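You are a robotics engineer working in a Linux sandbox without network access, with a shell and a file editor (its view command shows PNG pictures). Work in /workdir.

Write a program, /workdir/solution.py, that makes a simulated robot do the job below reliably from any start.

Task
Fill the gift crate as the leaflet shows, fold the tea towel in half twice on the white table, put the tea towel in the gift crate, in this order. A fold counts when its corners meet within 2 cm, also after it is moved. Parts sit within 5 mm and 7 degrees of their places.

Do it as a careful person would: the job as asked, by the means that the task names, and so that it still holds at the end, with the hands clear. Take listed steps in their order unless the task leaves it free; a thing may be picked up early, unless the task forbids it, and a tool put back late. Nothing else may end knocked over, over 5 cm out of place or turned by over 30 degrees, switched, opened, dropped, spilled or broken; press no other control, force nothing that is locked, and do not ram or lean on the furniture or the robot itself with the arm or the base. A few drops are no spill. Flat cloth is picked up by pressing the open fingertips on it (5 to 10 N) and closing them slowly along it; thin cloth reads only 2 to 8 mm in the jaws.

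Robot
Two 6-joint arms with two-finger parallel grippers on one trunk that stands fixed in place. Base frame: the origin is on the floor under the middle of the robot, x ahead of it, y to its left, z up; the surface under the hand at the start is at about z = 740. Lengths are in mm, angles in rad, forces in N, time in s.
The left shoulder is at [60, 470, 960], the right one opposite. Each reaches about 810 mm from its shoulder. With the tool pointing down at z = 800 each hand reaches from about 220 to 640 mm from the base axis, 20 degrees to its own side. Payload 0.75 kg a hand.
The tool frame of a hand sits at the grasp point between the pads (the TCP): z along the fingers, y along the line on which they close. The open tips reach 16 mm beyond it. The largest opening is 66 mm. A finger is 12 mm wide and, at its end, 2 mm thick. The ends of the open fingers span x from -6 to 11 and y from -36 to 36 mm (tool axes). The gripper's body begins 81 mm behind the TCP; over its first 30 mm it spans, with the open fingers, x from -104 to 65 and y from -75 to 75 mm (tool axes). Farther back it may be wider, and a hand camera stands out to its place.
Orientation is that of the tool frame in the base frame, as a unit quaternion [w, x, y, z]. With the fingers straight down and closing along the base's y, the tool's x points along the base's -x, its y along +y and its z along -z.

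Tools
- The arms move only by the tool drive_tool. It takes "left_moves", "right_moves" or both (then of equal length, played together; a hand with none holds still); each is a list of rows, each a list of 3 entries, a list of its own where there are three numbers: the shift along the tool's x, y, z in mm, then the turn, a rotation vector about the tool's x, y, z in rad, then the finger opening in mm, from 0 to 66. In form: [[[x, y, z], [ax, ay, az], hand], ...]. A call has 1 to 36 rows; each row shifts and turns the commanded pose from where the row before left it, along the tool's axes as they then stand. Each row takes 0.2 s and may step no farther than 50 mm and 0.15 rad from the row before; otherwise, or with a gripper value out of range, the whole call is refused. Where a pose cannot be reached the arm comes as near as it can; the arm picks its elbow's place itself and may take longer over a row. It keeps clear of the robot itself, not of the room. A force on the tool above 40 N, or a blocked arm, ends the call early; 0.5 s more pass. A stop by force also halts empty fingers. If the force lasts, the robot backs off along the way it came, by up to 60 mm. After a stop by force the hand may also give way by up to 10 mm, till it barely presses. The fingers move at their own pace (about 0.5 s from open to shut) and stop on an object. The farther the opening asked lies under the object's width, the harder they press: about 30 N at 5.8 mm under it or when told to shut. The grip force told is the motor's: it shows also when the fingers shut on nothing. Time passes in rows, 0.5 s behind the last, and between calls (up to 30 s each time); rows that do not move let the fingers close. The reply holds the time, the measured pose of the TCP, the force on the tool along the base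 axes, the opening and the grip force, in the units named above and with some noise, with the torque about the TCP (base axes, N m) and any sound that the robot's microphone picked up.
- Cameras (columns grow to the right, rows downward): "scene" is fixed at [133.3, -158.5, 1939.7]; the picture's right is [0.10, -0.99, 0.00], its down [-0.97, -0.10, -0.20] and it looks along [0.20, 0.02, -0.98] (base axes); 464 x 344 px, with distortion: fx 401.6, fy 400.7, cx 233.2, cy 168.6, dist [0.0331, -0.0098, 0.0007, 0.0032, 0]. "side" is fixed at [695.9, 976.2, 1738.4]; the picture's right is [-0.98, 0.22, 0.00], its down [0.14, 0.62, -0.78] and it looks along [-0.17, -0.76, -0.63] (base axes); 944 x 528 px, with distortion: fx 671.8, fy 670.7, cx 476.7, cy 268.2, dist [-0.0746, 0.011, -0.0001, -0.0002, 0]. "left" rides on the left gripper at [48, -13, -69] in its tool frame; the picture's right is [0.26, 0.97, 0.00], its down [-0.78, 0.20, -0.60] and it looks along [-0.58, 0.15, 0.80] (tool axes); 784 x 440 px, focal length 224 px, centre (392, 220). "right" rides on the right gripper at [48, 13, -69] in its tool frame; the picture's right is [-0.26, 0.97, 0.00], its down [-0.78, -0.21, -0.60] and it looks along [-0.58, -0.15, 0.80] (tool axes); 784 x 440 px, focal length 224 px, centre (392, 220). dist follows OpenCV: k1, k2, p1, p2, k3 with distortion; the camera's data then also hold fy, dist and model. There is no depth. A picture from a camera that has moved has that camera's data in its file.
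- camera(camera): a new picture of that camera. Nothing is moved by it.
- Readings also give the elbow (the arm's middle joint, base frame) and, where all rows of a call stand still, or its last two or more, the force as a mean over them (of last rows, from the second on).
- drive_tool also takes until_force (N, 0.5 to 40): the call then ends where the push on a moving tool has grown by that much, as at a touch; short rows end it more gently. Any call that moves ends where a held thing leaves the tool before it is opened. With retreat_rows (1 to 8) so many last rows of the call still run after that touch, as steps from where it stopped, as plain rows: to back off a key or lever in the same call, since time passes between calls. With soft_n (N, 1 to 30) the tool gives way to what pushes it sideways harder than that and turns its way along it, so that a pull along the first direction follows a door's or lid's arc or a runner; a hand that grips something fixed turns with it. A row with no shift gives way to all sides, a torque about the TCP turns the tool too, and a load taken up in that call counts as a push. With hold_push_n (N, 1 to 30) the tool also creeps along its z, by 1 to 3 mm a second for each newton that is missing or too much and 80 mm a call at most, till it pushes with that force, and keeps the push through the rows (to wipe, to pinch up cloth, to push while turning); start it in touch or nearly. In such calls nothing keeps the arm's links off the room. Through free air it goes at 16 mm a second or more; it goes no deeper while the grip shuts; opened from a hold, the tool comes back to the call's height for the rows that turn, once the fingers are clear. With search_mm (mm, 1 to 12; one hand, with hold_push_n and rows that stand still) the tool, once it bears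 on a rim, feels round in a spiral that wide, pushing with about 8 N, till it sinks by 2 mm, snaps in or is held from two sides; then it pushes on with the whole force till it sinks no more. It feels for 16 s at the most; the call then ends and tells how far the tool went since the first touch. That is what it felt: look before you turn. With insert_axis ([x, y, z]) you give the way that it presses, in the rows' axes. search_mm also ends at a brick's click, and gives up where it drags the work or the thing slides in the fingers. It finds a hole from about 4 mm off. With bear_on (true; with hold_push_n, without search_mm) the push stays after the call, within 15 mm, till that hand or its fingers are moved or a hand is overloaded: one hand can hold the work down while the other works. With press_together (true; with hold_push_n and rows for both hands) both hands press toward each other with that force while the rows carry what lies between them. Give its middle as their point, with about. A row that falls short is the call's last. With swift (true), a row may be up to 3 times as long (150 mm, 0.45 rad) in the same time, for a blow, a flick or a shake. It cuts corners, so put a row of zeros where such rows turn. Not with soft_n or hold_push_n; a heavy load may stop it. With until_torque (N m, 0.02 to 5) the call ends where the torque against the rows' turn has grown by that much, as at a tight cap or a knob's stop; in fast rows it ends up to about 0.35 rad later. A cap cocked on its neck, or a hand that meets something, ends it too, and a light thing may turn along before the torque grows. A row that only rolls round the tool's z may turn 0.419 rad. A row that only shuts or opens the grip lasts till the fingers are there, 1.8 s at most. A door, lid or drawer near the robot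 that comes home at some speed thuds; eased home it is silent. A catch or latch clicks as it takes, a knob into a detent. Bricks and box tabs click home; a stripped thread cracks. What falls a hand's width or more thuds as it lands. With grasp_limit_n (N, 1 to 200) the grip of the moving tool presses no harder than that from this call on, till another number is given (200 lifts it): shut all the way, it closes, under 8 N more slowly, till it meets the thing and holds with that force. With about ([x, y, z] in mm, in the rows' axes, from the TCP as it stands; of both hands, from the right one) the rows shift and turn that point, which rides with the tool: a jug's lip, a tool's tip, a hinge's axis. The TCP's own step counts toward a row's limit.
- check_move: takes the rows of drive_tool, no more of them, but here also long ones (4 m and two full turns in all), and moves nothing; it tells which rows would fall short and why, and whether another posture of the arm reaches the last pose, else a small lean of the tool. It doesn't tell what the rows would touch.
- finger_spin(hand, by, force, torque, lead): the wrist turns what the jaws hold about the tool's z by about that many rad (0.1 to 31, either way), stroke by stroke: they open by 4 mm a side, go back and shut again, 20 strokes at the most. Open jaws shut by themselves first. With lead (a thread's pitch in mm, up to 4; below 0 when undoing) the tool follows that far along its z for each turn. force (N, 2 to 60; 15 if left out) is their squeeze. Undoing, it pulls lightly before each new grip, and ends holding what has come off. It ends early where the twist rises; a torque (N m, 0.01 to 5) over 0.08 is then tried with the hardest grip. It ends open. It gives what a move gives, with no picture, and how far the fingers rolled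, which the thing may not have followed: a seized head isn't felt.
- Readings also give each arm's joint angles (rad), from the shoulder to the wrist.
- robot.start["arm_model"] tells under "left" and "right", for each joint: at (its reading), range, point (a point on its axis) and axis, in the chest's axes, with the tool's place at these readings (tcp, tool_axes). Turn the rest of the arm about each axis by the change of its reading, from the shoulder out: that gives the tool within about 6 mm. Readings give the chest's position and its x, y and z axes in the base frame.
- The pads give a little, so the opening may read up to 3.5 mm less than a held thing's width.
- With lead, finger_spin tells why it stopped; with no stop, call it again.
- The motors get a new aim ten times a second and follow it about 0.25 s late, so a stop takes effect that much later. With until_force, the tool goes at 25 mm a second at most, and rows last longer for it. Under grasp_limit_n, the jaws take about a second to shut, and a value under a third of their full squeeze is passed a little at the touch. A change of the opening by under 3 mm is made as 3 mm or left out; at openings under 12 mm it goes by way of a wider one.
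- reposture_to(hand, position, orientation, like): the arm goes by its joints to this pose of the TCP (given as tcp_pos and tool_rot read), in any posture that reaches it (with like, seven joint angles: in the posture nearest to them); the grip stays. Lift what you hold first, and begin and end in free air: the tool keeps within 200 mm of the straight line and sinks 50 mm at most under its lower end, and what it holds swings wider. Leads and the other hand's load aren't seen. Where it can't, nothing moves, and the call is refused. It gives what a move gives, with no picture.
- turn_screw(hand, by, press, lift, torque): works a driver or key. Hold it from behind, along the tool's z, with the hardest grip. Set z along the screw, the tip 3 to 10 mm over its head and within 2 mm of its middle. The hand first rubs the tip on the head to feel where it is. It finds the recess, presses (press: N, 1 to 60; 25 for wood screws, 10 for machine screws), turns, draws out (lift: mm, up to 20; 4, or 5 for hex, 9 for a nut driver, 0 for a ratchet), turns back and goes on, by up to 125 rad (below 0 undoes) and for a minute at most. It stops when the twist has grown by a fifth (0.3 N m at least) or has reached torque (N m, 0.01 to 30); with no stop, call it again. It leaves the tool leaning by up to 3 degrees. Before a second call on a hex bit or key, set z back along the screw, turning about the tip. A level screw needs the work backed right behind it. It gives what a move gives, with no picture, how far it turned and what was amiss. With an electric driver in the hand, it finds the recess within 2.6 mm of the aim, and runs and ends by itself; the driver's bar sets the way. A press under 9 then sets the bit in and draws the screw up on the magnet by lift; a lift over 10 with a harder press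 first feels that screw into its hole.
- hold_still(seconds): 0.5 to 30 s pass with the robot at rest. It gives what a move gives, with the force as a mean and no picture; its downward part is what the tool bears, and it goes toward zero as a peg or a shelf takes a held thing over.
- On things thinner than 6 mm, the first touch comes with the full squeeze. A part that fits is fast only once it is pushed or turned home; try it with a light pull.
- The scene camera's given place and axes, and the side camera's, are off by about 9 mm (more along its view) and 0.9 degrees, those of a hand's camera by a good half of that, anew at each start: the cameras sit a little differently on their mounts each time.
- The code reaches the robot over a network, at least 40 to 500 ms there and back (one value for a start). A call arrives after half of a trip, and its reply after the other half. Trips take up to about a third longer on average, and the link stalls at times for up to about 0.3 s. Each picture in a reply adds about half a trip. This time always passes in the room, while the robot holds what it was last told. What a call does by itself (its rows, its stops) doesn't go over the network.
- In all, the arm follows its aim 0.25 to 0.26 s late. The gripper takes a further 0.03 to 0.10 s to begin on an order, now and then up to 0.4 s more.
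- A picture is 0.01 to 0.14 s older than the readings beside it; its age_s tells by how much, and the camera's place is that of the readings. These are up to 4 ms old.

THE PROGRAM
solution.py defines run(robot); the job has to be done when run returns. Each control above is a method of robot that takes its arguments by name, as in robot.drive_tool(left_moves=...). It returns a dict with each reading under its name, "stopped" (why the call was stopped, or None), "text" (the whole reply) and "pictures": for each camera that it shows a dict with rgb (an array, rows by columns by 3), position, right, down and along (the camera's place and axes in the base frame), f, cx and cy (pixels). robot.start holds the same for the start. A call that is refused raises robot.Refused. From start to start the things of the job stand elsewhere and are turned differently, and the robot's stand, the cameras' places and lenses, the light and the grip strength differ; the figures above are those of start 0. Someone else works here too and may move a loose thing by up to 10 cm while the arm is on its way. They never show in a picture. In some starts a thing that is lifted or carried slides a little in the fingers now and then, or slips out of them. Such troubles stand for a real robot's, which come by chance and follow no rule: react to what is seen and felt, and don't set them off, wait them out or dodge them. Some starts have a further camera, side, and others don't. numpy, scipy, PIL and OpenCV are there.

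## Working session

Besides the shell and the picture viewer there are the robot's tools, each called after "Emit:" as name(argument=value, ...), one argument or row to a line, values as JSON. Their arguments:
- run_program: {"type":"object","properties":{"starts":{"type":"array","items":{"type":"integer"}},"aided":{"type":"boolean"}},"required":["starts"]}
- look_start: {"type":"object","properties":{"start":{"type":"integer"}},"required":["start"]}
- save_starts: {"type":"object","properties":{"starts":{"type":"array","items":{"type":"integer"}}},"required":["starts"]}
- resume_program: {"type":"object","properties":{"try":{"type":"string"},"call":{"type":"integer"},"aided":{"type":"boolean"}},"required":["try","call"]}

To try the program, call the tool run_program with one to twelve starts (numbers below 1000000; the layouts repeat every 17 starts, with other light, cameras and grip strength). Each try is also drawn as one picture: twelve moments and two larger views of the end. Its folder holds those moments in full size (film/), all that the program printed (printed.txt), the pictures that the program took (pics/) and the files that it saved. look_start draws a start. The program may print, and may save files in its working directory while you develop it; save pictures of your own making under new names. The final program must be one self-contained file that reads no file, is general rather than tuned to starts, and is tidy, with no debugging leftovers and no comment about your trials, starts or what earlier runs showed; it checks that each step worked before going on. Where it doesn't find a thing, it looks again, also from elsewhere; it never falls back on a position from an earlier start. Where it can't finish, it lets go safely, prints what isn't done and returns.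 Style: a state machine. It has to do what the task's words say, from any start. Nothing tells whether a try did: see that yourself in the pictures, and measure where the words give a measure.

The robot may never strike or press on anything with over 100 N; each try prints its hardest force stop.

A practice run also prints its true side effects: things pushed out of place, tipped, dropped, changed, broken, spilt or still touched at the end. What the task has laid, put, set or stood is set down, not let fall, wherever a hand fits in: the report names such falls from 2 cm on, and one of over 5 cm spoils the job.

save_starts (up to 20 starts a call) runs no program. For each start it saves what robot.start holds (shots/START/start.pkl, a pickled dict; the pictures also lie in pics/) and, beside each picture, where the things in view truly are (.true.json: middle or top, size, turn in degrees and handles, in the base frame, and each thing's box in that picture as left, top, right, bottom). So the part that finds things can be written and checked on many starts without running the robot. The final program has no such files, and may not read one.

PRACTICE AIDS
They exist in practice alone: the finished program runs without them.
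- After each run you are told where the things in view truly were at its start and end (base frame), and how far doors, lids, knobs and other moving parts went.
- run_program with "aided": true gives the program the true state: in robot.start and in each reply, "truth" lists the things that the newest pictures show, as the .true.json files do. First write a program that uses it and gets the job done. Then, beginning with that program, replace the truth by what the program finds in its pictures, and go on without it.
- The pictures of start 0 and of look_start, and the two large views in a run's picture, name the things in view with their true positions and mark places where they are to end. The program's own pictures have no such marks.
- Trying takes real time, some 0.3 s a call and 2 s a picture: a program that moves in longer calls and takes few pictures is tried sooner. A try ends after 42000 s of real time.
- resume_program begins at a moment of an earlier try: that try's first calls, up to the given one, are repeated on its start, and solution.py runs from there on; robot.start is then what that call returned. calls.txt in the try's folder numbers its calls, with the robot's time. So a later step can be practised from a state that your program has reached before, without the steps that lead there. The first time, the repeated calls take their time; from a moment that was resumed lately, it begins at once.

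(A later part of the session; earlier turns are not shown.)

```bash
cd /workdir; cat src/j_job.py; cat exp/s1.py; cat exp/dev.py; ls tmp/src_* 
```

```text
# --------------------------------------------------------------------------
# The state machine
# --------------------------------------------------------------------------

class Job:
    def __init__(self, robot):
        self.bench = Bench(robot)
        self.packer, self.folder = Packer(self.bench), Folder(self.bench)
        self.state = State.SURVEY
        self.mishaps = collections.Counter()
        self.crate_place = None  # where the crate belongs while it stands aside
        self.stowed = False

    def steps(self):
        """For each state, its step and the state that follows a mishap in it."""
        packer, folder = self.packer, self.folder
        return {
            State.SURVEY: (packer.survey, State.SURVEY),
            State.NEXT_PART: (packer.next_part, State.RESCUE_PART),
            State.FIND_PART: (packer.find_part, State.RESCUE_PART),
            State.PICK: (packer.pick, State.RESCUE_PART),
            State.CARRY: (packer.carry, State.RESCUE_PART),
            State.HAND_OVER: (packer.hand_over, State.RESCUE_PART),
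            State.SET_ASIDE: (packer.set_aside, State.RESCUE_PART),
            State.PLACE: (packer.place, State.RESCUE_PART),
            State.CHECK_PART: (packer.check_part, State.RESCUE_PART),
            State.RESCUE_PART: (packer.rescue_part, State.RESCUE_PART),
            State.MAKE_ROOM: (self.make_room, State.MAKE_ROOM),
            State.LIFT_TOWEL: (folder.lift_towel, State.RESCUE_TOWEL),
            State.TAKE_DIAGONAL: (folder.take_diagonal, State.RESCUE_TOWEL),
            State.TAKE_EDGE: (folder.take_edge, State.RESCUE_TOWEL),
            State.SPREAD: (folder.spread, State.RESCUE_TOWEL),
            State.TAKE_END: (folder.take_end, State.RESCUE_TOWEL),
            State.FIRST_FOLD: (folder.first_fold, State.RESCUE_TOWEL),
            State.TURN_TOWEL: (folder.turn_towel, State.RESCUE_TOWEL),
            State.SECOND_FOLD: (folder.second_fold, State.RESCUE_TOWEL),
            State.TAKE_FOLDED: (folder.take_folded, State.RESCUE_TOWEL),
            State.STOW: (folder.stow, State.RESCUE_TOWEL),
            State.RESCUE_TOWEL: (folder.rescue_towel, State.RESCUE_TOWEL),
            State.INSPECT: (self.inspect, State.RESCUE_TOWEL),
            State.RETURN_CRATE: (self.return_crate, State.RETURN_CRATE),
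        }

    def make_room(self):
        """Slide the crate aside if the towel needs its place."""
        bench = self.bench
        bench.follow_crate()
        shift, place = self.folder.choose_site(), bench.crate[:3, 3]
        if shift:
            self.crate_place = place if self.crate_place is None else self.crate_place
            self.packer.slide_crate(place - shift * EY)
        return State.LIFT_TOWEL

    def return_crate(self):
        if self.crate_place is not None:
            self.packer.slide_crate(self.crate_place)
        self.crate_place = None
        self.bench.park()
        return State.DONE

    def inspect(self):
        """See that the towel lies within the crate."""
        bench = self.bench
        bench.park()
        points = apply(inv(bench.crate), bench.towel_points(bench.look(), z=TABLE + 20))
        dbg('inspect', len(points), points.min(0), points.max(0), [seat_err(p) for p in bench.parts])  # DEV
        self.stowed = True
        return State.RETURN_CRATE

    def give_up(self, reason):
        """Set down what the hands hold, and tell what is left to do."""
        bench, packer = self.bench, self.packer
        for part in filter(None, map(bench.load, bench.arms)):
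            with contextlib.suppress(Trouble):
                packer.put_away(part)
        with contextlib.suppress(Trouble):
            if self.folder.yaws:
                self.folder.rescue_towel()
        with contextlib.suppress(Trouble):
            self.return_crate()
        undone = [f"the {part.name} is not in its place" for part in bench.parts if not part.packed]
        undone += ["the towel is not folded and in the crate"] * (not self.stowed)
        undone += ["the crate is not back in its place"] * (self.crate_place is not None)
        print(f"Stopped, because {reason}. Not done: {'; '.join(undone)}.")

    def run(self):
        while self.state is not State.DONE:
            step, fallback = self.steps()[self.state]
            checkpoint(self)  # DEV
            try:
                self.state = step()
            except (Trouble, self.bench.robot.Refused) as trouble:
                dbg('TROUBLE', self.state.name, trouble); [self.bench.look(a) for a in (*self.bench.arms, None)]  # DEV
                self.mishaps[fallback, self.packer.part] += 1
                self.mishaps[fallback, self.packer.part] += 2 * (fallback is State.RESCUE_TOWEL)  # DEV
                if self.mishaps[fallback, self.packer.part] > 7:
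                    self.give_up(f"in step {self.state.name} {trouble}")
                    return
                self.state = fallback
        print("The crate is filled, and the folded towel lies in it.")


def run(robot):
    Job(robot).run()

import os
K = int((os.getcwd().split('start') + ['0'])[1] or 0)
CYCLE = [0]; CYCLES = 2
_take_folded, _make_room = Folder.take_folded, Job.make_room
def make_room(self):
    global SLIDE
    b = self.bench
    if hasattr(LOG, 'n') and not CYCLE[1:]:
        CYCLE.append(1)
        b.follow_crate(); home = b.crate[:3, 3].copy()
        other = home + (-150 if home[1] > -300 else 130) * EY
        V = [(2, 2), (1.2, 0), (4, 0), (2, 0), (4, 5), (1.2, 4)]
        for i in range(4):
            SLIDE = V[(K + i) % 6]
            b.look(); before = [seat_err(p) for p in b.parts[1:5]]
            self.packer.slide_crate(home if i % 2 else other)
            b.look(); after = [seat_err(p) for p in b.parts[1:5]]
            with contextlib.suppress(Exception): dbg('SLID', SLIDE, i % 2, np.linalg.norm(np.subtract(after, before)[:, :2], axis=1).round(1), np.array(after)[:, :2].round().ravel())
    SLIDE = 2, 0
    return _make_room(self)
def take_folded(self):
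    CYCLE[0] += 1
    return State.LIFT_TOWEL if CYCLE[0] < CYCLES else _take_folded(self)
Job.make_room, Folder.take_folded = make_room, take_folded
def run(robot): guarded(lambda: Job(robot).run())

NAMES = {'red jar': 'rhubarb sauce jar', 'purple jar': 'chia jam jar', 'yellow jar': 'maple syrup jar', 'green jar': 'chutney jar', 'divider': 'crate divider', 'spoon': 'jam spoon', 'dipper': 'syrup dipper'}
def g6(g): return np.r_[g[:3], g[3:] / DEG].round(1)
def gs(g): return '%s/%d/w%d' % (apply(g.tool, TIP).round(), round(math.acos(-g.tool[2, 2]) / DEG), g.width)
def err(part, T):
    t = LOG.truth.get(NAMES.get(part.name))
    if not t: return '--'
    return np.r_[apply(T, part.model.high * UP / 2) - t['centre'], wrap(heading(T[:3, 0]) / DEG - t['yaw'], 180) * (part.turns is TWOFOLD), math.acos(min(1, T[2, 2])) / DEG, t['tilt']].round(1)
def seat_err(part):
    t, c = LOG.truth.get(NAMES.get(part.name)), LOG.truth.get('gift crate')
    if not t: return '--'
    C = level(at_height(c['centre'], 740), c['yaw'] * DEG)
    return np.r_[apply(inv(C @ part.home), t['centre']) - part.model.high * UP / 2, wrap(t['yaw'] - c['yaw'], 180), t['tilt']].round(1)
def rel_err(b, part, T):
    t, c = LOG.truth.get(NAMES.get(part.name)), LOG.truth.get('gift crate')
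    if not t: return '--'
    return (apply(inv(b.crate) @ T, part.model.high * UP / 2) - apply(inv(level(at_height(c['centre'], 740), c['yaw'] * DEG)), t['centre'])).round(1)
def own(): return np.array(LOG.truth['tea towel']['own_corners'])
def gaps(): C = own(); return [int(norm(C[i] - C[j])) for i, j in ((0, 3), (1, 2), (0, 1), (2, 3), (0, 2), (1, 3))]
def checkpoint(job):
    "save what is needed to resume"
    b = job.bench
    dbg('==', job.state.name)
    d = dict(state=job.state.name, err=[o.error for o in (b.scene, b.left, b.right)], seat=[a.seat for a in b.arms],
             arm=[(a.command, a.opening, a.aim, a.trim, a.play) for a in b.arms], crate=b.crate if CRATE in b.marks else None,
             fix=list(b.fixtures.values()), crate_place=job.crate_place, heap=b.heap[0][0].parts[0] if b.heap else None, edges=b.edges,
             parts=[dict(p.__dict__, model=None, grips=None, turns=None, arm=p.arm and p.arm.side, grip=p.grip and p.grips.index(p.grip)) for p in b.parts],
             part=job.packer.part and job.packer.part.name,
             folder={k: [tuple(c) for c in v] if k == 'corners' and v else v for k, v in job.folder.__dict__.items() if k not in ('bench', 'left', 'right', 'yaws', 'pinches')}, pinches={a.side: tuple(y) for a, y in job.folder.pinches.items()}, yaws={a.side: y for a, y in job.folder.yaws.items()})
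    _cps[LOG.n] = d; _pk.dump(_cps, open('cp.pkl', 'wb'))
_cps = {}
def restore(robot, run, n):
    d = _pk.load(open('/workdir/runs/%s/cp.pkl' % run, 'rb'))[n]
    now = robot.start
    first = _pk.load(open('/workdir/shots/0/start.pkl', 'rb'))
    robot.start = first; job = Job(robot); b = job.bench; robot.start = dict(now, pictures=now.get('pictures') or {})
    b.survey = Survey()
    for o, e, s in zip((b.scene, b.left, b.right), d['err'], (SCENE_SPREAD, ARM_SPREAD, ARM_SPREAD)):
        o.error = e; b.survey.register(o, s); b.survey.add([o], lambda x, e=e, s=s: (x - e) / s * 30)
    for a, s, c in zip(b.arms, d['seat'], d['arm']):
        a.read(now if 'left_tcp_pos' in now else robot.hold_still(seconds=0.5)); a.seat = s; a.command, a.opening, a.aim, a.trim, a.play = c
    b.marks[CRATE] = m = b.survey.landmark(d['crate']); b.survey.add([m], lambda e: e / vec(.5, .5, .003))
    b.fixtures = dict(zip((HOLDER, LEAFLET, BLOCK), d['fix'] + [d['parts'][-1]['pose']])); b.heap = [] if d["heap"] is None else [(Solid(d["heap"]), pose())]; b.edges = d['edges']
    for p, q in zip(b.parts, d['parts']):
        p.__dict__.update({k: v for k, v in q.items() if k in ('pose', 'last', 'in_hand', 'packed', 'home')})
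        p.arm = q['arm'] and getattr(b, q['arm']); p.grip = None if q['grip'] is None else p.grips[min(q['grip'], len(p.grips) - 1)]
        if p.name == d['part']: job.packer.part = p
    job.folder.__dict__.update(d['folder']); job.folder.yaws = {getattr(b, k): v for k, v in d['yaws'].items()}
    job.folder.corners = [Corner(*c) for c in d['folder'].get('corners') or []]
    job.folder.pinches = {getattr(b, k): Pinch(*v) for k, v in d.get('pinches', {}).items()}
    for (k, (T, w)), p in zip(sorted(d.get('grips', {}).items()), FLAT_PINCHES):
        job.folder.pinches[getattr(b, k)] = p._replace(point=vec(1, 1, 0) * (6 + w / 2) - p.away * w / 2, opening=w)
    job.state = State[d['state']]; job.crate_place = d.get('crate_place')
    return job
def guarded(f):
    try: f()
    except Exception as e:
        import traceback; dbg(traceback.format_exc()); print(repr(e)[:200])
def auto_restore(robot):
    import glob
    now = robot.start
    for fn in sorted(glob.glob('/workdir/runs/0[2-9]*/cp.pkl')):
        try: cps = _pk.load(open(fn, 'rb'))
        except Exception: continue
        f = open(fn.replace('cp.pkl', 'log.pkl'), 'rb'); last = hit = None
        while True:
            try: n, name, kw, r, t = _pk.load(f)
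            except Exception: break
            last = r if 'left_tcp_pos' in r else last
            if n in cps and abs(last['time_s'] - now.get('time_s', last['time_s'])) < 4:
                if 'left_tcp_pos' not in now: now = robot.start = robot.hold_still(seconds=0.5)
                if all(norm(np.subtract(last[k], now[k])) < 1.2 for k in ('left_tcp_pos', 'right_tcp_pos')):
                    hit = n
        if hit is not None: dbg('restored', fn, hit); job = restore(robot, fn.split('/')[-2], hit); job.bench.look(); return job
FILM = 0
def film(f, paths):
    "play a pinch in pieces, with pictures"
    if FILM and len(paths[0].rows) > 9:
        for k in (-5, -2):
            heads = []
            for p in paths: h = copy.copy(p); h.rows, p.rows = p.rows[:k], p.rows[k:]; heads.append(h)
            f.play(*heads); [f.bench.look(p.arm) for p in paths]; dbg('   film', *[(p.arm.width, tips(p.arm).round(1), round(p.arm.force[2])) for p in paths], *own())
def side_view():
    with contextlib.suppress(Exception): LOG.camera(camera='side')
def more(*a): pass
def portrait(f, four, crate=False):
    "close pictures of the stacked corners"
    b = f.bench
    if not hasattr(LOG, 'n'): return
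    C = own(); middle = at_height(np.mean(LOG.truth['tea towel']['corners'], 0), 745)
    todo = list(zip(b.arms, f.corners))[:2 - four]
    if crate: todo = [(b.right, Corner(at_height(C.mean(0), 750), unit(at_height(middle - C.mean(0), 0))))]
    with contextlib.suppress(Trouble):
        for arm, c in todo:
            for point, h in ((middle, 270), (c.tip + 55 * c.inward, 230), (c.tip + 45 * c.inward, 165))[arm is b.right and not crate:3 - crate]:
                b.go(arm, overhead(arm, point, h), OPEN); b.look(arm); dbg('  portrait', 'crate' if crate else 'F2' if four else 'F1', arm.side, h, c.tip.round(), c.inward)
            b.move(b.aside(arm))
ORDER = [None]
def stack():
    "F1: top minus bottom corner at (left, right); later: L2, L3, L4 minus L1, and the largest gap"
    C = own()
    if len(C) < 4: return ''
    D = np.linalg.norm(C[:, None] - C[None], axis=-1)
    if ORDER[0] is None: return gaps()
    l1, l2, l3, l4 = ORDER[0]; r = lambda v: tuple(int(round(x)) for x in v)
    if D[l1, l4] > 100: return 'left %s right %s' % (r(C[l2] - C[l1]), r(C[l3] - C[l4]))
    return 'L2 %s L3 %s L4 %s max %d' % (r(C[l2] - C[l1]), r(C[l3] - C[l1]), r(C[l4] - C[l1]), D.max())
_first_fold = Folder.first_fold
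def first_fold(self):
    C = own()
    if len(C) == 4:
        o = np.argsort(C[:, 2]); low, high = sorted(o[:2], key=lambda i: -C[i, 1]), sorted(o[2:], key=lambda i: -C[i, 1])
        ORDER[0] = low[0], high[0], high[1], low[1]; dbg('F1 order', *ORDER[0])
    return _first_fold(self)
Folder.first_fold = first_fold
tmp/src_044:
a_geom.py
b_view.py
c_arm.py
d_rig.py
e_models.py
f_plan.py
g_bench.py
h_fill.py
i_towel.py
j_job.py

tmp/src_048:
a_geom.py
b_view.py
c_arm.py
d_rig.py
e_models.py
f_plan.py
g_bench.py
h_fill.py
i_towel.py
j_job.py

tmp/src_049:
a_geom.py
b_view.py
c_arm.py
d_rig.py
e_models.py
f_plan.py
g_bench.py
h_fill.py
i_towel.py
j_job.py

tmp/src_050:
a_geom.py
b_view.py
c_arm.py
d_rig.py
e_models.py
f_plan.py
g_bench.py
h_fill.py
i_towel.py
j_job.py

tmp/src_050b:
a_geom.py
b_view.py
c_arm.py
d_rig.py
e_models.py
f_plan.py
g_bench.py
h_fill.py
i_towel.py
j_job.py
```

```bash
cd /workdir && grep -n "def fold" -A32 tmp/src_050/i_towel.py | head -120; grep -n "def second_fold" -A45 tmp/src_050/i_towel.py; cat exp/r1.py
```

```text
592:    def fold(self, size, let_go):
593-        """Bring the held corners onto those that lie, and check the size of what is left."""
594-        bench = self.bench
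595-        self.hover(self.aim(self.meeting(self.corners, 18)))
596-        seen = [self.corner_in(bench.look(arm), corner, 22) for arm, corner in zip(bench.arms, self.corners)]
597-        self.corners = squared(*(close if clear else rough for (close, clear), rough in zip(seen, self.corners)))
598-        let_go(self.meeting(self.corners))
599-        bench.park()
600-        sides = sorted(cv2.minAreaRect(self.patch(bench.look())[:, :2].astype(np.float32))[1])
601-        dbg('FOLDED', np.round(sides), *own(), stack()); portrait(self, size[0] < 200)  # DEV
602-        if abs(np.subtract(sides, size) - 5).max() > 28:
603-            raise Trouble("the fold is not even")
604-
605-    def over(self, short, height):
606-        """Where the hands are on their way to the corners that lie."""
607-        return [pinch.point + height * UP for pinch in self.meeting(self.corners, short).values()]
608-
609-    def first_fold(self):
610-        behind = (tips(self.left) - self.over(0, 0)[0])[0]
611-        self.draw(self.over(min(behind, 165), 125), self.over(60, 55), step=18)
612-        self.fold((TOWEL_LENGTH / 2, TOWEL_WIDTH), self.set_down)
613-        return State.TURN_TOWEL
614-
615-    def placed(self, depth):
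616-        """The pose of the towel's middle, with x pointing from its corners to the last fold."""
617-        left, right = self.corners
618-        ahead = unit(left.inward + right.inward)
619-        return level((left.tip + right.tip + depth * ahead) / 2, heading(ahead))
620-
621-    def find_edge(self, middle, width, facing):
622-        return squared(*(self.find_corner(arm, corner, 70) for arm, corner in zip(self.bench.arms, edge(middle, width, facing))))
623-
624-    def turn_towel(self):
638:    def second_fold(self):
639-        """Draw the towel nearer, which shows how much of it the fingers have taken in, and fold it away from the robot."""
640-        self.draw(self.over(-30, 30), step=12, steady=0.4)
641-        dbg('F2 low', [round(norm((c.tip - tips(a))[:2])) for a, c in zip(self.bench.arms, self.far_corners())], stack())  # DEV
642-        self.draw(self.over(-75, 110), step=14, steady=0.4)
643-        self.corners = self.far_corners()
644-        for arm, corner in zip(self.bench.arms, self.corners):
645-            pinch = mirrored(self.pinches[arm])
646-            bite = np.clip(252 - norm((corner.tip - tips(arm))[:2]), 22, 55)
647-            self.pinches[arm] = pinch._replace(point=pinch.point - (bite + pinch.point @ pinch.away) * pinch.away)
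648-            dbg('F2 bite', bite)  # DEV
649-        self.draw(self.over(110, 105), self.over(48, 58), step=14, steady=0.4)
650-        self.fold((TOWEL_WIDTH / 2, TOWEL_LENGTH / 2), self.unroll)
651-        return State.TAKE_FOLDED
652-
653-    def entry(self):
654-        """The way into the crate, and the towel's length along it if it is to fit."""
655-        crate = self.bench.crate
656-        turn = max(QUARTERS, key=lambda turn: -(crate @ turn)[1, 0])
657-        return (crate @ turn)[:3, 0], (TOWEL_LENGTH if abs(turn[0, 0]) > 0.5 else TOWEL_WIDTH) / 2
658-
659-    def take_folded(self):
660-        """Take all four layers at the middle of the folded edge that is to go first."""
661-        bench, arm = self.bench, self.right
662-        bench.follow_crate()
663-        place, (_, length) = self.placed(TOWEL_WIDTH / 2), self.entry()
664-        self.leading, skew = (place[:3, 1], 0.3) if length > TOWEL_WIDTH / 2 else (place[:3, 0], 0)
665-        brink = place[:3, 3] + length / 2 * self.leading
666-        points = bench.towel_points(bench.peek(arm, brink, 200, lean=0.2), near(pose(brink), 60), 1.0, TABLE + 5) - brink
667-        beyond = points[abs(points @ np.cross(UP, self.leading)) < 25] @ self.leading
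668-        if len(beyond) < 300 or beyond.max() > 45:
669-            raise Trouble("it is not where it was")
670-        brink += np.percentile(beyond, 99) * self.leading
671-        dbg('  brink', brink.round(), np.percentile(beyond, 99))  # DEV
672-        away = rot(skew * UP) @ self.leading
673-        self.pinch({arm: Pinch(brink - FOURFOLD_BITE * self.leading, [heading(away) + math.pi / 2], 64, away, 3.0)})
674-        if not self.yaws:
675-            raise Trouble("the fingers do not catch it")
676-        return State.STOW
677-
678-    def stow(self):
679-        """Tow the towel over the table and the crate's rim, so that its layers stay on each other."""
680-        bench, arm = self.bench, self.right
681-        way, length = self.entry()
682-        over_jars = way @ bench.crate[:3, 1] < -0.5
683-        middle = apply(bench.crate, (14 * over_jars, (Crate.SLOT - 3 - Crate.INNER) / 2, 0))

import os
K = int((os.getcwd().split('start') + ['0'])[1] or 0)
CYCLE = [0]; CYCLES = 2
_unroll = Folder.unroll
def loose(self, pinches):
    "no pin: open, push the roll over, walk pats"
    bench = self.bench
    goals, ahead = self.aim(pinches), pinches[self.left].away
    self.play(*glide([Path(arm) for arm in goals], {arm: shifted(T, 6 * UP) for arm, T in goals.items()}, 8))
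    bench.settle(*goals, tries=1); self.yaws = {}
    [bench.look(arm) for arm in goals]; dbg('F2 set', *own(), stack())
    self.play(*(Path(a).open(30).by(13 * ahead, 7).by(24 * ahead + 14 * UP, 9).by(55 * UP, 20) for a in goals))
    bench.look(self.left); dbg('F2 opened', stack())
    self.pat({arm: [corner.tip + along * ahead + 25 * corner.inward for along in range(-75, -20, 10)] for arm, corner in zip(bench.arms, self.corners)})
    self.pat({arm: [corner.tip + along * ahead + 12 * corner.inward for along in (-40, -28, -16, -4)] for arm, corner in zip(bench.arms, self.corners)})
def variant():
    global FLAT_PINCHES, SLIT, BRUSH
    i = K + 5 * CYCLE[0]
    drop = (0, -0.4, -0.8)[i % 3]; FLAT_PINCHES = tuple(p._replace(drop=drop) for p in FLAT_PINCHES)
    SLIT, BRUSH = ((6, 2.5), (6, 5.0), (14, 2.5), (0, 0))[i % 4]
    Folder.unroll = _unroll if SLIT else loose
    dbg('VARIANT', drop, SLIT, BRUSH)
_take_folded, _make_room = Folder.take_folded, Job.make_room
def take_folded(self):
    CYCLE[0] += 1
    if CYCLE[0] < CYCLES: variant(); return State.LIFT_TOWEL
    return _take_folded(self)
def make_room(self): variant(); return _make_room(self)
Folder.take_folded, Job.make_room = take_folded, make_room
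```

```bash
cd /workdir && for s in 150 152 154 156; do echo == $s; grep -h "F2 \|FOLDED\|patted\|lifted" runs/051_start$s/dbg.txt | sed -E 's/\[ *-?[0-9]+\. +-?[0-9]+\. +-?[0-9]+\. *\] ?//g' | grep -B1 -A0 "F2 \|L3" | cut -c1-170; done
```

```text
== 150
[467 668s]   lifted [3.0, 4.4] 
[469 670s] F2 low [251, 256] left (5, -2, 1) right (6, 7, 24)
[471 672s] F2 bite 46.75
[471 672s] F2 bite 42.09
[480 681s] F2 set 9.6 L2 (5, -3, 0) L3 (-55, -4, 38) L4 (-62, -16, 18) max 71
[486 686s] F2 set 0.02 L2 (5, -2, 1) L3 (-45, -6, 38) L4 (-53, -15, 17) max 62
[488 689s] F2 opened L2 (5, -2, 0) L3 (24, -5, 5) L4 (13, -14, 20) max 27
[492 698s]   patted 0.0 0.0 L2 (5, -2, 0) L3 (23, -5, 4) L4 (12, -14, 20) max 27
[495 705s]   patted 0.0 0.0 L2 (5, -2, 0) L3 (23, -4, 5) L4 (13, -13, 20) max 27
[497 709s] FOLDED [153. 210.] L2 (5, -2, 0) L3 (23, -4, 5) L4 (13, -13, 20) max 27
[499 712s]   portrait F2 left 270 [-0.64 -0.77  0.  ]
[501 717s]   portrait F2 left 230 [-0.64 -0.77  0.  ]
[503 718s]   portrait F2 left 165 [-0.64 -0.77  0.  ]
--
[710 1050s]   lifted [2.6, 2.6] 
[712 1052s] F2 low [252, 264] left (-8, 6, 7) right (4, -3, 16)
[714 1054s] F2 bite 46.34
[714 1054s] F2 bite 35.2
[723 1063s] F2 set 3.13 L2 (-5, 7, 8) L3 (-37, -14, 45) L4 (-45, -12, 29) max 59
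[725 1066s] F2 opened L2 (-5, 8, 0) L3 (20, 17, 0) L4 (-6, 2, 10) max 31
[729 1075s]   patted 0.0 0.0 L2 (-5, 9, 0) L3 (22, 18, 0) L4 (20, 4, 4) max 28
[732 1082s]   patted 0.0 0.0 L2 (-5, 8, 1) L3 (22, 17, 0) L4 (21, 4, 5) max 28
[734 1086s] FOLDED [165. 213.] L2 (-5, 8, 1) L3 (22, 17, 0) L4 (21, 4, 5) max 28
[736 1089s]   portrait F2 left 270 [-0.43 -0.9   0.  ]
[738 1094s]   portrait F2 left 230 [-0.43 -0.9   0.  ]
[740 1095s]   portrait F2 left 165 [-0.43 -0.9   0.  ]
== 152
[478 941s]   lifted [3.9, 4.3] 
[480 945s] F2 low [253, 266] left (0, 7, 2) right (-5, -1, 11)
[482 949s] F2 bite 42.89
[482 949s] F2 bite 27.75
[491 962s] F2 set -1.16 L2 (0, 9, 2) L3 (-42, -11, 25) L4 (-37, -10, 15) max 51
[493 966s] F2 opened L2 (-1, 8, 1) L3 (9, 22, 17) L4 (-11, 10, 18) max 29
[497 977s]   patted 0.0 0.0 L2 (-1, 9, 1) L3 (8, 23, 17) L4 (0, 16, 15) max 29
[500 985s]   patted 0.0 0.0 L2 (-1, 9, 1) L3 (10, 24, 15) L4 (2, 16, 14) max 30
[502 991s] FOLDED [168. 215.] L2 (-1, 9, 1) L3 (10, 24, 15) L4 (2, 16, 14) max 30
[504 995s]   portrait F2 left 270 [-0.47 -0.88  0.  ]
[506 1001s]   portrait F2 left 230 [-0.47 -0.88  0.  ]
[508 1003s]   portrait F2 left 165 [-0.47 -0.88  0.  ]
--
[677 1366s]   lifted [2.8, 3.9] 
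[679 1370s] F2 low [257, 252] left (-5, 5, 4) right (2, 4, 8)
[681 1373s] F2 bite 39.75
[681 1373s] F2 bite 39.26
[690 1386s] F2 set 6.39 L2 (-4, 6, 8) L3 (-39, -20, 34) L4 (-40, -24, 27) max 55
[696 1394s] F2 set 1.53 L2 (-3, 7, 8) L3 (-30, -17, 33) L4 (-31, -21, 25) max 47
[698 1399s] F2 opened L2 (-3, 7, 3) L3 (22, 10, 0) L4 (3, -1, 14) max 26
[702 1409s]   patted 0.0 0.0 L2 (-2, 8, 3) L3 (23, 11, 0) L4 (4, 1, 14) max 25
[705 1418s]   patted 0.0 0.0 L2 (-3, 7, 2) L3 (24, 11, 0) L4 (4, 1, 13) max 27
[707 1424s] FOLDED [171. 205.] L2 (-3, 7, 2) L3 (24, 11, 0) L4 (4, 1, 13) max 27
[709 1428s]   portrait F2 left 270 [-0.47 -0.88  0.  ]
[711 1434s]   portrait F2 left 230 [-0.47 -0.88  0.  ]
[713 1436s]   portrait F2 left 165 [-0.47 -0.88  0.  ]
== 154
[512 834s]   lifted [3.1, 3.9] 
[514 836s] F2 low [253, 263] left (-4, 1, 1) right (2, 0, -5)
[516 839s] F2 bite 45.09
[516 839s] F2 bite 34.02
[525 849s] F2 set -0.89 L2 (-4, 2, 1) L3 (-37, -21, 18) L4 (-38, -24, 24) max 50
[527 852s] F2 opened L2 (-4, 1, 1) L3 (20, -1, 14) L4 (6, 4, 6) max 27
[531 862s]   patted 0.0 0.0 L2 (-4, 2, 1) L3 (20, -1, 14) L4 (7, 5, 5) max 27
[534 869s]   patted 0.0 0.0 L2 (-4, 2, 1) L3 (20, -1, 14) L4 (12, 4, 5) max 27
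[536 874s] FOLDED [163. 217.] L2 (-4, 2, 1) L3 (20, -1, 14) L4 (12, 4, 5) max 27
[538 877s]   portrait F2 left 270 [-0.55 -0.83  0.  ]
[540 882s]   portrait F2 left 230 [-0.55 -0.83  0.  ]
[542 884s]   portrait F2 left 165 [-0.55 -0.83  0.  ]
--
[716 1197s]   lifted [2.9, 4.4] 
[718 1199s] F2 low [258, 259] left (-4, 1, 0) right (12, -3, 27)
[720 1202s] F2 bite 42.33
[720 1202s] F2 bite 38.86
[729 1212s] F2 set 1.36 L2 (-5, 5, 0) L3 (-34, -10, 27) L4 (-47, -9, 0) max 47
[731 1216s] F2 opened L2 (-6, 6, 0) L3 (12, 9, 2) L4 (-10, 2, 20) max 29
[735 1226s]   patted 0.0 0.0 L2 (-7, 7, 1) L3 (12, 9, 2) L4 (1, 3, 18) max 20
[738 1233s]   patted 0.0 0.0 L2 (-7, 7, 2) L3 (14, 9, 3) L4 (3, 4, 17) max 21
[740 1237s] FOLDED [164. 212.] L2 (-7, 7, 2) L3 (14, 9, 3) L4 (3, 4, 17) max 21
[742 1241s]   portrait F2 left 270 [-0.56 -0.83  0.  ]
[744 1246s]   portrait F2 left 230 [-0.56 -0.83  0.  ]
[746 1247s]   portrait F2 left 165 [-0.56 -0.83  0.  ]
== 156
[555 776s]   lifted [2.6, 4.8] 
[557 778s] F2 low [250, 258] left (-5, 12, 0) right (16, 2, 17)
[559 780s] F2 bite 50.51
[559 780s] F2 bite 40.19
[568 789s] F2 set 2.37 L2 (-2, 11, 1) L3 (-43, -13, 34) L4 (-59, -14, 16) max 64
[570 792s] F2 opened L2 (-1, 12, 0) L3 (13, 15, 6) L4 (-17, 16, 9) max 30
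[574 801s]   patted 0.0 0.0 L2 (0, 12, 1) L3 (21, 14, -1) L4 (1, 16, 5) max 25
[577 807s]   patted 0.0 0.0 L2 (0, 11, 0) L3 (22, 15, -1) L4 (2, 17, 3) max 26
[579 810s] FOLDED [164. 215.] L2 (0, 11, 0) L3 (22, 15, -1) L4 (2, 17, 3) max 26
[581 814s]   portrait F2 left 270 [-0.54 -0.84  0.  ]
[583 818s]   portrait F2 left 230 [-0.54 -0.84  0.  ]
[585 820s]   portrait F2 left 165 [-0.54 -0.84  0.  ]
--
[906 1326s]   lifted [2.7, 3.9] 
[908 1328s] F2 low [255, 259] left (-3, 6, 1) right (19, -12, 16)
[910 1330s] F2 bite 42.7
[910 1330s] F2 bite 35.44
[919 1339s] F2 set 7.34 L2 (-2, 7, 1) L3 (-37, -26, 27) L4 (-57, -14, 15) max 60
[925 1344s] F2 set 8.64 L2 (0, 8, 1) L3 (-35, -21, 29) L4 (-53, -7, 18) max 57
[931 1350s] F2 set -2.42 L2 (-1, 7, 1) L3 (-28, -20, 31) L4 (-47, -9, 21) max 52
[933 1353s] F2 opened L2 (-1, 7, 2) L3 (28, -15, -3) L4 (-22, -5, 32) max 61
[937 1362s]   patted 0.0 0.0 L2 (-2, 6, 3) L3 (29, -17, -2) L4 (-12, -3, 31) max 54
[940 1369s]   patted 0.0 0.0 L2 (-1, 7, 2) L3 (31, -18, -1) L4 (-6, -2, 30) max 50
[942 1372s] FOLDED [167. 210.] L2 (-1, 7, 2) L3 (31, -18, -1) L4 (-6, -2, 30) max 50
[944 1375s]   portrait F2 left 270 [-0.6 -0.8  0. ]
[946 1380s]   portrait F2 left 230 [-0.6 -0.8  0. ]
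[948 1381s]   portrait F2 left 165 [-0.6 -0.8  0. ]
```

```bash
cd /workdir && for s in 136 137 138 139 140 141 142 143 144 145 146 147; do echo == $s; grep -h "VARIANT\|F2 \|FOLDED\|patted\|lifted" runs/050_start$s/dbg.txt | sed -E 's/\[ *-?[0-9]+\. +-?[0-9]+\. +-?[0-9]+\. *\] ?//g' | awk '/VARIANT/{p=($0 ~ / 0 0$/)} p' | grep  "F2 bite\|L3" | cut -c1-170; done
```

```text
== 136
== 137
== 138
[733 1064s] F2 bite 44.51
[733 1064s] F2 bite 37.44
[741 1073s] F2 set L2 (-6, -1, 5) L3 (-42, -5, 25) L4 (-48, -13, 7) max 50
[743 1076s] F2 opened L2 (-6, 0, 1) L3 (-1, -6, 8) L4 (-7, 0, 12) max 13
[747 1085s]   patted 0.0 0.0 L2 (-5, 1, 1) L3 (0, -5, 6) L4 (-7, 1, 12) max 13
[750 1092s]   patted 0.0 0.0 L2 (-6, 1, 0) L3 (-1, -3, 5) L4 (-7, 3, 11) max 13
[752 1096s] FOLDED [153. 221.] L2 (-6, 1, 0) L3 (-1, -3, 5) L4 (-7, 3, 11) max 13
== 139
[464 609s] F2 bite 37.58
[464 609s] F2 bite 37.45
[472 616s] F2 set L2 (-12, 3, 0) L3 (-32, -22, 20) L4 (-36, -17, 17) max 43
[474 619s] F2 opened L2 (-12, 3, -1) L3 (-7, -14, 0) L4 (-14, 1, 6) max 17
[478 628s]   patted 0.0 0.0 L2 (-10, 2, 1) L3 (-5, -13, 0) L4 (7, -5, 0) max 18
[481 634s]   patted 0.0 0.0 L2 (-11, 2, 1) L3 (-6, -13, 1) L4 (6, -1, 3) max 17
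[483 638s] FOLDED [145. 212.] L2 (-11, 2, 1) L3 (-6, -13, 1) L4 (6, -1, 3) max 17
== 140
== 141
== 142
[608 1106s] F2 bite 38.94
[608 1106s] F2 bite 37.52
[616 1116s] F2 set L2 (-7, 1, 7) L3 (-60, -11, 22) L4 (-61, -4, 2) max 64
[618 1120s] F2 opened L2 (-7, 3, 11) L3 (-33, -10, 19) L4 (-53, 2, 27) max 59
[622 1130s]   patted 0.0 0.0 L2 (-7, 3, 10) L3 (-35, -6, 15) L4 (-43, 4, 25) max 49
[625 1138s]   patted 0.0 0.0 L2 (-8, 3, 10) L3 (-36, -5, 12) L4 (-36, 7, 17) max 40
[627 1143s] FOLDED [156. 213.] L2 (-8, 3, 10) L3 (-36, -5, 12) L4 (-36, 7, 17) max 40
== 143
[693 948s] F2 bite 30.68
[693 948s] F2 bite 32.4
[701 956s] F2 set L2 (1, 0, 2) L3 (-36, -15, 15) L4 (-40, -8, 9) max 42
[703 959s] F2 opened L2 (0, 0, 2) L3 (-5, -12, 17) L4 (-11, -6, 18) max 21
[707 968s]   patted 0.0 0.0 L2 (1, 0, 2) L3 (-4, -11, 17) L4 (-10, -5, 18) max 21
[710 975s]   patted 0.0 0.0 L2 (1, 0, 2) L3 (-2, -11, 16) L4 (-8, -5, 17) max 19
[712 978s] FOLDED [150. 215.] L2 (1, 0, 2) L3 (-2, -11, 16) L4 (-8, -5, 17) max 19
== 144
== 145
== 146
[583 870s] F2 bite 33.39
[583 870s] F2 bite 42.91
[591 879s] F2 set L2 (-10, 3, -1) L3 (-34, -4, 30) L4 (-39, -13, 25) max 48
[593 882s] F2 opened L2 (-11, 4, 0) L3 (-7, -5, 2) L4 (-16, -1, 8) max 17
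[597 891s]   patted 0.0 0.0 L2 (-14, 6, 0) L3 (-11, 2, 2) L4 (-10, 2, 4) max 15
[600 898s]   patted 0.0 0.0 L2 (-14, 6, -1) L3 (-10, 3, 1) L4 (-10, 3, 3) max 15
[602 902s] FOLDED [151. 214.] L2 (-14, 6, -1) L3 (-10, 3, 1) L4 (-10, 3, 3) max 15
== 147
[438 752s] F2 bite 34.63
[438 752s] F2 bite 30.6
[446 763s] F2 set L2 (-3, -3, 1) L3 (-39, -23, 20) L4 (-31, -14, 14) max 49
[448 767s] F2 opened L2 (-3, -3, 1) L3 (9, -11, 11) L4 (-25, 1, 8) max 36
[452 777s]   patted 0.0 0.0 L2 (-3, -2, 1) L3 (10, -10, 7) L4 (-25, 6, 8) max 38
[455 785s]   patted 0.0 0.0 L2 (-3, -2, 2) L3 (15, -7, 4) L4 (-24, 9, 3) max 42
[457 790s] FOLDED [161. 218.] L2 (-3, -2, 2) L3 (15, -7, 4) L4 (-24, 9, 3) max 42
```

```bash
cd /workdir && cat tmp/f2.py; cat tmp/crop.py; cat tmp/top.py
```

```text
"f2.py RUNPREFIX which ncols: crops of the left grip in every second fold. which: lifted / opened / done"
exec(open('exp/v2.py').read())
import re
ims=[];which=sys.argv[2].split(',');half=int(os.environ.get('HALF',70));k=float(os.environ.get('K',1.75))
for run in sorted(glob.glob('runs/%s*'%sys.argv[1])):
    d=run.split('/')[-1];txt=open(run+'/dbg.txt').read().split('\n');jobs=[];N=lambda l:int(re.match(r'\[(\d+)',l)[1])
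    for i,l in enumerate(txt):
        if '== SECOND_FOLD' in l:
            o=[int(x) for x in [m for m in txt[:i] if 'F1 order' in m][-1].split()[-4:]]
            res=[m for m in txt[i:i+60] if 'FOLDED [' in m][:1]
            if not res: continue
            n=dict(lifted=N(l)-1,hover=[N(m) for m in txt[i:] if 'corner left' in m][0],done=N(res[0])+4)
            n['opened']=([N(m) for m in txt[i:i+30] if 'F2 opened' in m or 'F2 drawn' in m]+[0])[0]
            w=re.findall(r'lifted (\[.*?\])',txt[i-1]);pre=[m for m in txt[:i] if 'SHOVED' in m][-1].split('right')[-1]
            jobs.append((o,[n[x] for x in which],res[0].split('L3')[-1][-44:].replace(', ',','),(w or [''])[0]+pre.replace(', ',',')))
    V=calviews(d,only=[c for j in jobs for c in j[1]])
    for o,ns,res,w in jobs:
      for n in ns:
        if n not in V: continue
        v=V[n];C=np.array(v.truth['tea towel']['own_corners'])[o]+(3,-2,0)
        u=v.project(C[2:].mean(0)[None])[0].astype(int).clip(0,(783,439));im=v.rgb
        im=np.pad(im,((300,300),(300,300),(0,0)))[u[1]+300-half:u[1]+300+half,u[0]+300-half:u[0]+300+half]
        im=cv2.resize(np.clip(im*min(2,215/np.percentile(im,92)),0,255).astype(np.uint8),None,fx=k,fy=k,interpolation=cv2.INTER_CUBIC)
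        for i,p in enumerate((v.project(C)-u+half+.5)*k): cv2.circle(im,tuple(p.astype(int)),2,[(255,255,0),(0,0,255),(0,255,255),(0,255,0)][i],-1)
        im=im[::-1,::-1].copy();cv2.putText(im,d[-3:]+':%d '%n+w,(1,12),0,.36,(255,255,0),1);cv2.putText(im,res,(1,im.shape[0]-4),0,.36,(0,0,0),1);ims.append(im)
save('tmp/a.png',grid(ims,int(sys.argv[3])))
"crop.py ncols half zoom RUN n n RUN n ... : crops round the mean of the towel's own corners (or the fingertips with t prefix), turned upright"
exec(open('exp/v2.py').read())
nc,half,k=int(sys.argv[1]),int(sys.argv[2]),float(sys.argv[3]);ims=[];todo=[]
for a in sys.argv[4:]:
    if 'start' in a: todo.append((a,[]))
    else: todo[-1][1].append(a)
for run,ns in todo:
    V=calviews(run,only=[int(n.split(':')[0]) for n in ns])
    for a in ns:
        n=int(a.split(':')[0]);v=V[n];C=np.array(v.truth['tea towel']['own_corners'])+(3,-2,0)
        c=C[[int(i) for i in a.split(':')[1]]].mean(0) if ':' in a else C.mean(0)
        u=v.project(c[None])[0].astype(int);im=rd(glob.glob('runs/%s/im/%03d_*.png'%(run,n))[0])
        im=np.pad(im,((300,300),(300,300),(0,0)))[u[1]+300-half:u[1]+300+half,u[0]+300-half:u[0]+300+half]
        im=cv2.resize(np.clip(im*min(2,215/np.percentile(im,92)),0,255).astype(np.uint8),None,fx=k,fy=k,interpolation=cv2.INTER_CUBIC)
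        for i,p in enumerate((v.project(C)-u+half+.5)*k): cv2.circle(im,tuple(p.astype(int)),2,[(255,255,0),(0,0,255),(0,255,255),(0,255,0)][i],-1)
        im=im[::-1,::-1].copy();cv2.putText(im,run.split('start')[1]+':'+str(n),(3,15),0,.5,(255,255,0),1);ims.append(im)
save('tmp/a.png',grid(ims,nc))
"top.py k x0 x1 y0 y1 ncols run n n run n ... : rectified top views (x up, y left)"
exec(open('exp/v2.py').read())
k=float(sys.argv[1]);x0,x1,y0,y1,nc=map(int,sys.argv[2:7]);ims=[]
for a in sys.argv[7:]:
    if 'start' in a: run=a;continue
    v=calviews(run,only=[int(a)])[int(a)]
    im=rect(v,vec(0,0,743),-EY,EX,(-y1,-y0),(x0,x1),k,50)
    for i,c in enumerate(v.truth['tea towel']['own_corners'] if 'tea towel' in v.truth else []):
        p=(int((y1-c[1]+2)*k),int((x1-c[0]-3)*k));cv2.circle(im,p,3,(0,0,255),1);cv2.putText(im,str(i),(p[0]+4,p[1]),0,.4,(0,0,255))
    cv2.putText(im,run[:3]+':'+a,(30,25),0,.5,(255,255,0));ims.append(im)
save('tmp/a.png',grid(ims,nc))
```

```bash
cd /workdir && diff tmp/src_050/i_towel.py src/i_towel.py | cut -c1-220 | head -150
```

```text
16c16
< Pinch = collections.namedtuple("Pinch", "point yaws opening away drop", defaults=[vec(0, 0, 0), 0.0])
---
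> Pinch = collections.namedtuple("Pinch", "point yaws opening away drop thickest", defaults=[vec(0, 0, 0), 0.0, OPEN])
19c19
< DOUBLE_PINCHES = Pinch(vec(28, 40, 0), [0], 52, -EY, 1.6), Pinch(vec(40, 30, 0), [math.pi / 2], 52, -EX, 1.6)
---
> DOUBLE_PINCHES = Pinch(vec(28, 40, 0), [0], 52, -EY, 1.6, 5.5), Pinch(vec(40, 30, 0), [math.pi / 2], 52, -EX, 1.6, 6.5)
21d20
< SLIT, BRUSH = 6, 2.5
38a38,42
> def slanted(T, away):
>     """The pose from which a corner that dangles from the fingers comes down on T pointing `away`."""
>     return tips_at(apply(T, NIP) + 7 * away + 8 * UP, rot(0.5 * np.cross(away, UP)) @ T[:3, :3])
> 
> 
130c134
<     def choose(self, offers, before=None):
---
>     def choose(self, offers, before=None, opening=AJAR):
135c139
<         shape = hand(AJAR)
---
>         shape = hand(opening)
186,187c190,191
<     def hover(self, poses):
<         self.play(*glide([Path(arm) for arm in poses], {arm: shifted(T, 20 * UP) for arm, T in poses.items()}, 16))
---
>     def hover(self, poses, height=20.0, step=16.0):
>         self.play(*glide([Path(arm) for arm in poses], {arm: shifted(T, height * UP) for arm, T in poses.items()}, step))
189c193
<     def pressing(self, steps, force):
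---
>     def pressing(self, steps, force, approaches=None):
191c195
<         self.hover({arm: stops[0][0] for arm, stops in steps.items()})
---
>         self.hover({arm: stops[0][0] for arm, stops in steps.items()} | (approaches or {}))
214c218,224
<         self.play(*(Path(arm).open(0).line(T, 10).open(4).wait(1).open(0).wait(1).by(30 * UP, 10) for arm, T in goals.items()))
---
>         self.play(*(Path(arm).open(0).line(T, 10).open(4).wait(1).open(0).wait(1) for arm, T in goals.items()))
>         for roll in (0.3, -0.3, 0.45):  # a crease that stands across the jaws props them open until it is tipped over
>             propped = {arm: T for arm, T in goals.items() if arm.width > pinches[arm].thickest}
>             if propped: [self.bench.look(arm) for arm in propped]; dbg('  propped', roll, [arm.width for arm in goals])  # DEV
>             self.play(*(Path(arm).open(arm.width + 10).wait(1).line(tips_at(apply(T, NIP) + UP, T[:3, :3] @ rot(roll * EX)), 20)
>                         .open(0).wait(1).line(T, 20) for arm, T in propped.items()))
>         self.play(*(Path(arm).by(30 * UP, 10) for arm in goals))
218c228
<     def unpinch(self, pinches):
---
>     def unpinch(self, pinches, dangling=False):
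220a231
>         approaches = {arm: slanted(T, pinches[arm].away) for arm, T in goals.items() if dangling}
223c234,235
<                                for arm, pinch in pinches.items()}, 3.0)
---
>                                for arm, pinch in pinches.items()}, 3.0,
>                               {arm: T for arm, T in approaches.items() if arm.strain(shifted(T, 20 * UP)) < math.inf})
247,289d258
<     def set_down(self, pinches):
<         """Set the first fold's edge down, and pat it flat."""
<         self.unpinch(pinches)
<         dbg('F1 unpinched', stack())  # DEV
<         self.pat({arm: [pinch.point + along * pinch.away for along in (5, 15, 25, 35)] for arm, pinch in pinches.items()})
< 
<     def unroll(self, pinches):
<         """Set down an edge that is rolled up in the fingers. The right hand then pins it for the left to draw it out."""
<         bench, left, right = self.bench, self.left, self.right
<         goals, ahead = self.aim(pinches), pinches[left].away
<         self.play(*glide([Path(arm) for arm in goals], {arm: shifted(T, 6 * UP) for arm, T in goals.items()}, 8))
<         bench.settle(*goals, tries=1)
<         [self.bench.look(arm) for arm in goals]; dbg('F2 set', *[g6(gap(arm.goal, arm.pose)) for arm in goals], *own(), stack())  # DEV
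<         tip, inward, yaws, self.yaws = self.corners[0].tip, np.cross(ahead, UP), self.yaws, {}
<         self.play(Path(right).open(30).by(13 * ahead, 7).by(24 * ahead + 14 * UP, 9).by(55 * UP, 20))
<         stroke = tips_at(tip - 85 * ahead + 22 * inward + 4 * UP, downward(tool_yaw(left.goal), 0.6))
<         busy = [(hand(6), left.goal), (hand(0), stroke)]
<         pins = sorted(self.hold_poses(right, tip - 125 * ahead + 62 * inward + 4 * UP, yaws[right], right.goal), key=lambda pin: pin[0])
<         for cost, pin in pins:
<             above = backed(shifted(pin, 30 * UP), 25)
<             if cost < math.inf and all(clearance(hand(0), T, busy) > 24 and clearance(hand(0), T, self.obstacles()) > 12
<                                        for T in (pin, shifted(pin, 20 * UP), above)):
<                 break
<         else:
<             raise Trouble("the hands cannot get there")
<         bench.go(right, above, 0)
<         self.hover({right: pin})
<         self.play(Path(right).line(pin, 7).by(push(right, pin, 8, 0 * UP), 5))
<         bench.look(right); dbg('F2 pinned', right.force, cost, *[(round(tool_yaw(T) / DEG), round(math.acos(-T[2, 2]) / DEG)) for T in (stroke, pin)], stack())  # DEV
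<         self.play(Path(left).open(SLIT).wait(2).by((tip - tips(left)) @ ahead * ahead + 14 * ahead, 6).open(20).by(35 * UP + 10 * ahead, 12))
<         bench.look(left); dbg('F2 drawn', stack())  # DEV
<         self.play(Path(left).open(0).by(15 * UP, 8), )
<         self.play(*glide([Path(left)], {left: shifted(stroke, 45 * UP)}, 25))
<         path, = self.pressing({left: [(shifted(stroke, along * ahead), 0) for along in range(0, 100, 8)]}, BRUSH)
<         self.play(path.by(50 * UP, 12))
<         bench.look(left); dbg('F2 brushed', stack())  # DEV
<         self.play(Path(right).by(20 * UP, 10).line(above, 20))
<         bench.go(right, shifted(goals[right], 60 * UP))
<         bench.go(left, shifted(goals[left], 60 * UP))
<         bench.look(left); dbg('F2 unpinned', stack())  # DEV
<         self.pat({arm: [corner.tip + along * ahead + 12 * corner.inward for along in (-40, -28, -16, -4)]
<                   for arm, corner in zip(bench.arms, self.corners)})
< 
358c327
<         """Take the lowest corner of the hanging towel, found from three sides. Tells whether that worked; None if none is in sight."""
---
>         """Take the lowest corner of the hanging towel, found from three sides. Tells whether that worked; None if it is too high."""
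368a338,339
>             if len(sights) == 1 and point[2] > TABLE + 260:
>                 return None
388c359
<         self.swaps = self.flips = 0  # how often the towel has gone from hand to hand, and from end to end
---
>         self.swaps = self.flips = self.hangs = 0  # how often it has changed hands, changed ends and been hung up again
453c424
<         self.swaps, self.flips, self.pinches = 0, 0, {}
---
>         self.swaps, self.flips, self.hangs, self.pinches = 0, 0, 0, {}
487,491c458
<         slope = self.span / 2.2 * unit((0, 1, -holder.outward))
<         self.draw([self.site + (x, y, 280) + side * slope for side in (1, -1)], step=35)
<         self.release(holder)
<         bench.withdraw(holder, vec(0, 120 * holder.outward, 40), 40)
<         return State.TAKE_DIAGONAL
---
>         return self.pass_to(taker, x, y, 280)
548c515,532
<         return State.SPREAD
---
>         return State.SPREAD if self.span > TOWEL_WIDTH - 85 else self.hang_again()
> 
>     def hang_again(self):
>         """The towel is twisted or held by a long edge: let it hang from the left hand's corner alone."""
>         self.hangs += 1
>         if self.hangs > 3:
>             raise Trouble("it does not lie flat")
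>         self.draw(self.abreast(80, 0, TOWEL_LENGTH - 20), step=35)
>         self.swaps, self.flips, self.pinches = 0, 0, {}
>         return self.pass_to(self.left, 80, 0, 330)
> 
>     def pass_to(self, keeper, x, y, height):
>         """Raise the hand that keeps the towel, and let the other one go."""
>         other, slope = self.bench.other(keeper), self.span / 2.2 * unit((0, 1, keeper.outward))
>         self.draw([self.site + (x, y, height) + side * slope for side in (1, -1)], step=35)
>         self.release(other)
>         self.bench.withdraw(other, vec(0, 120 * other.outward, 40), 40)
>         return State.TAKE_DIAGONAL
553a538,541
>         left, right = (corner.tip for corner in self.corners)
>         self.flips += 1
```

```bash
cd /workdir && python tmp/f2.py 051 lifted,hover,opened,done 8 && echo ok
```

```text
ok
```

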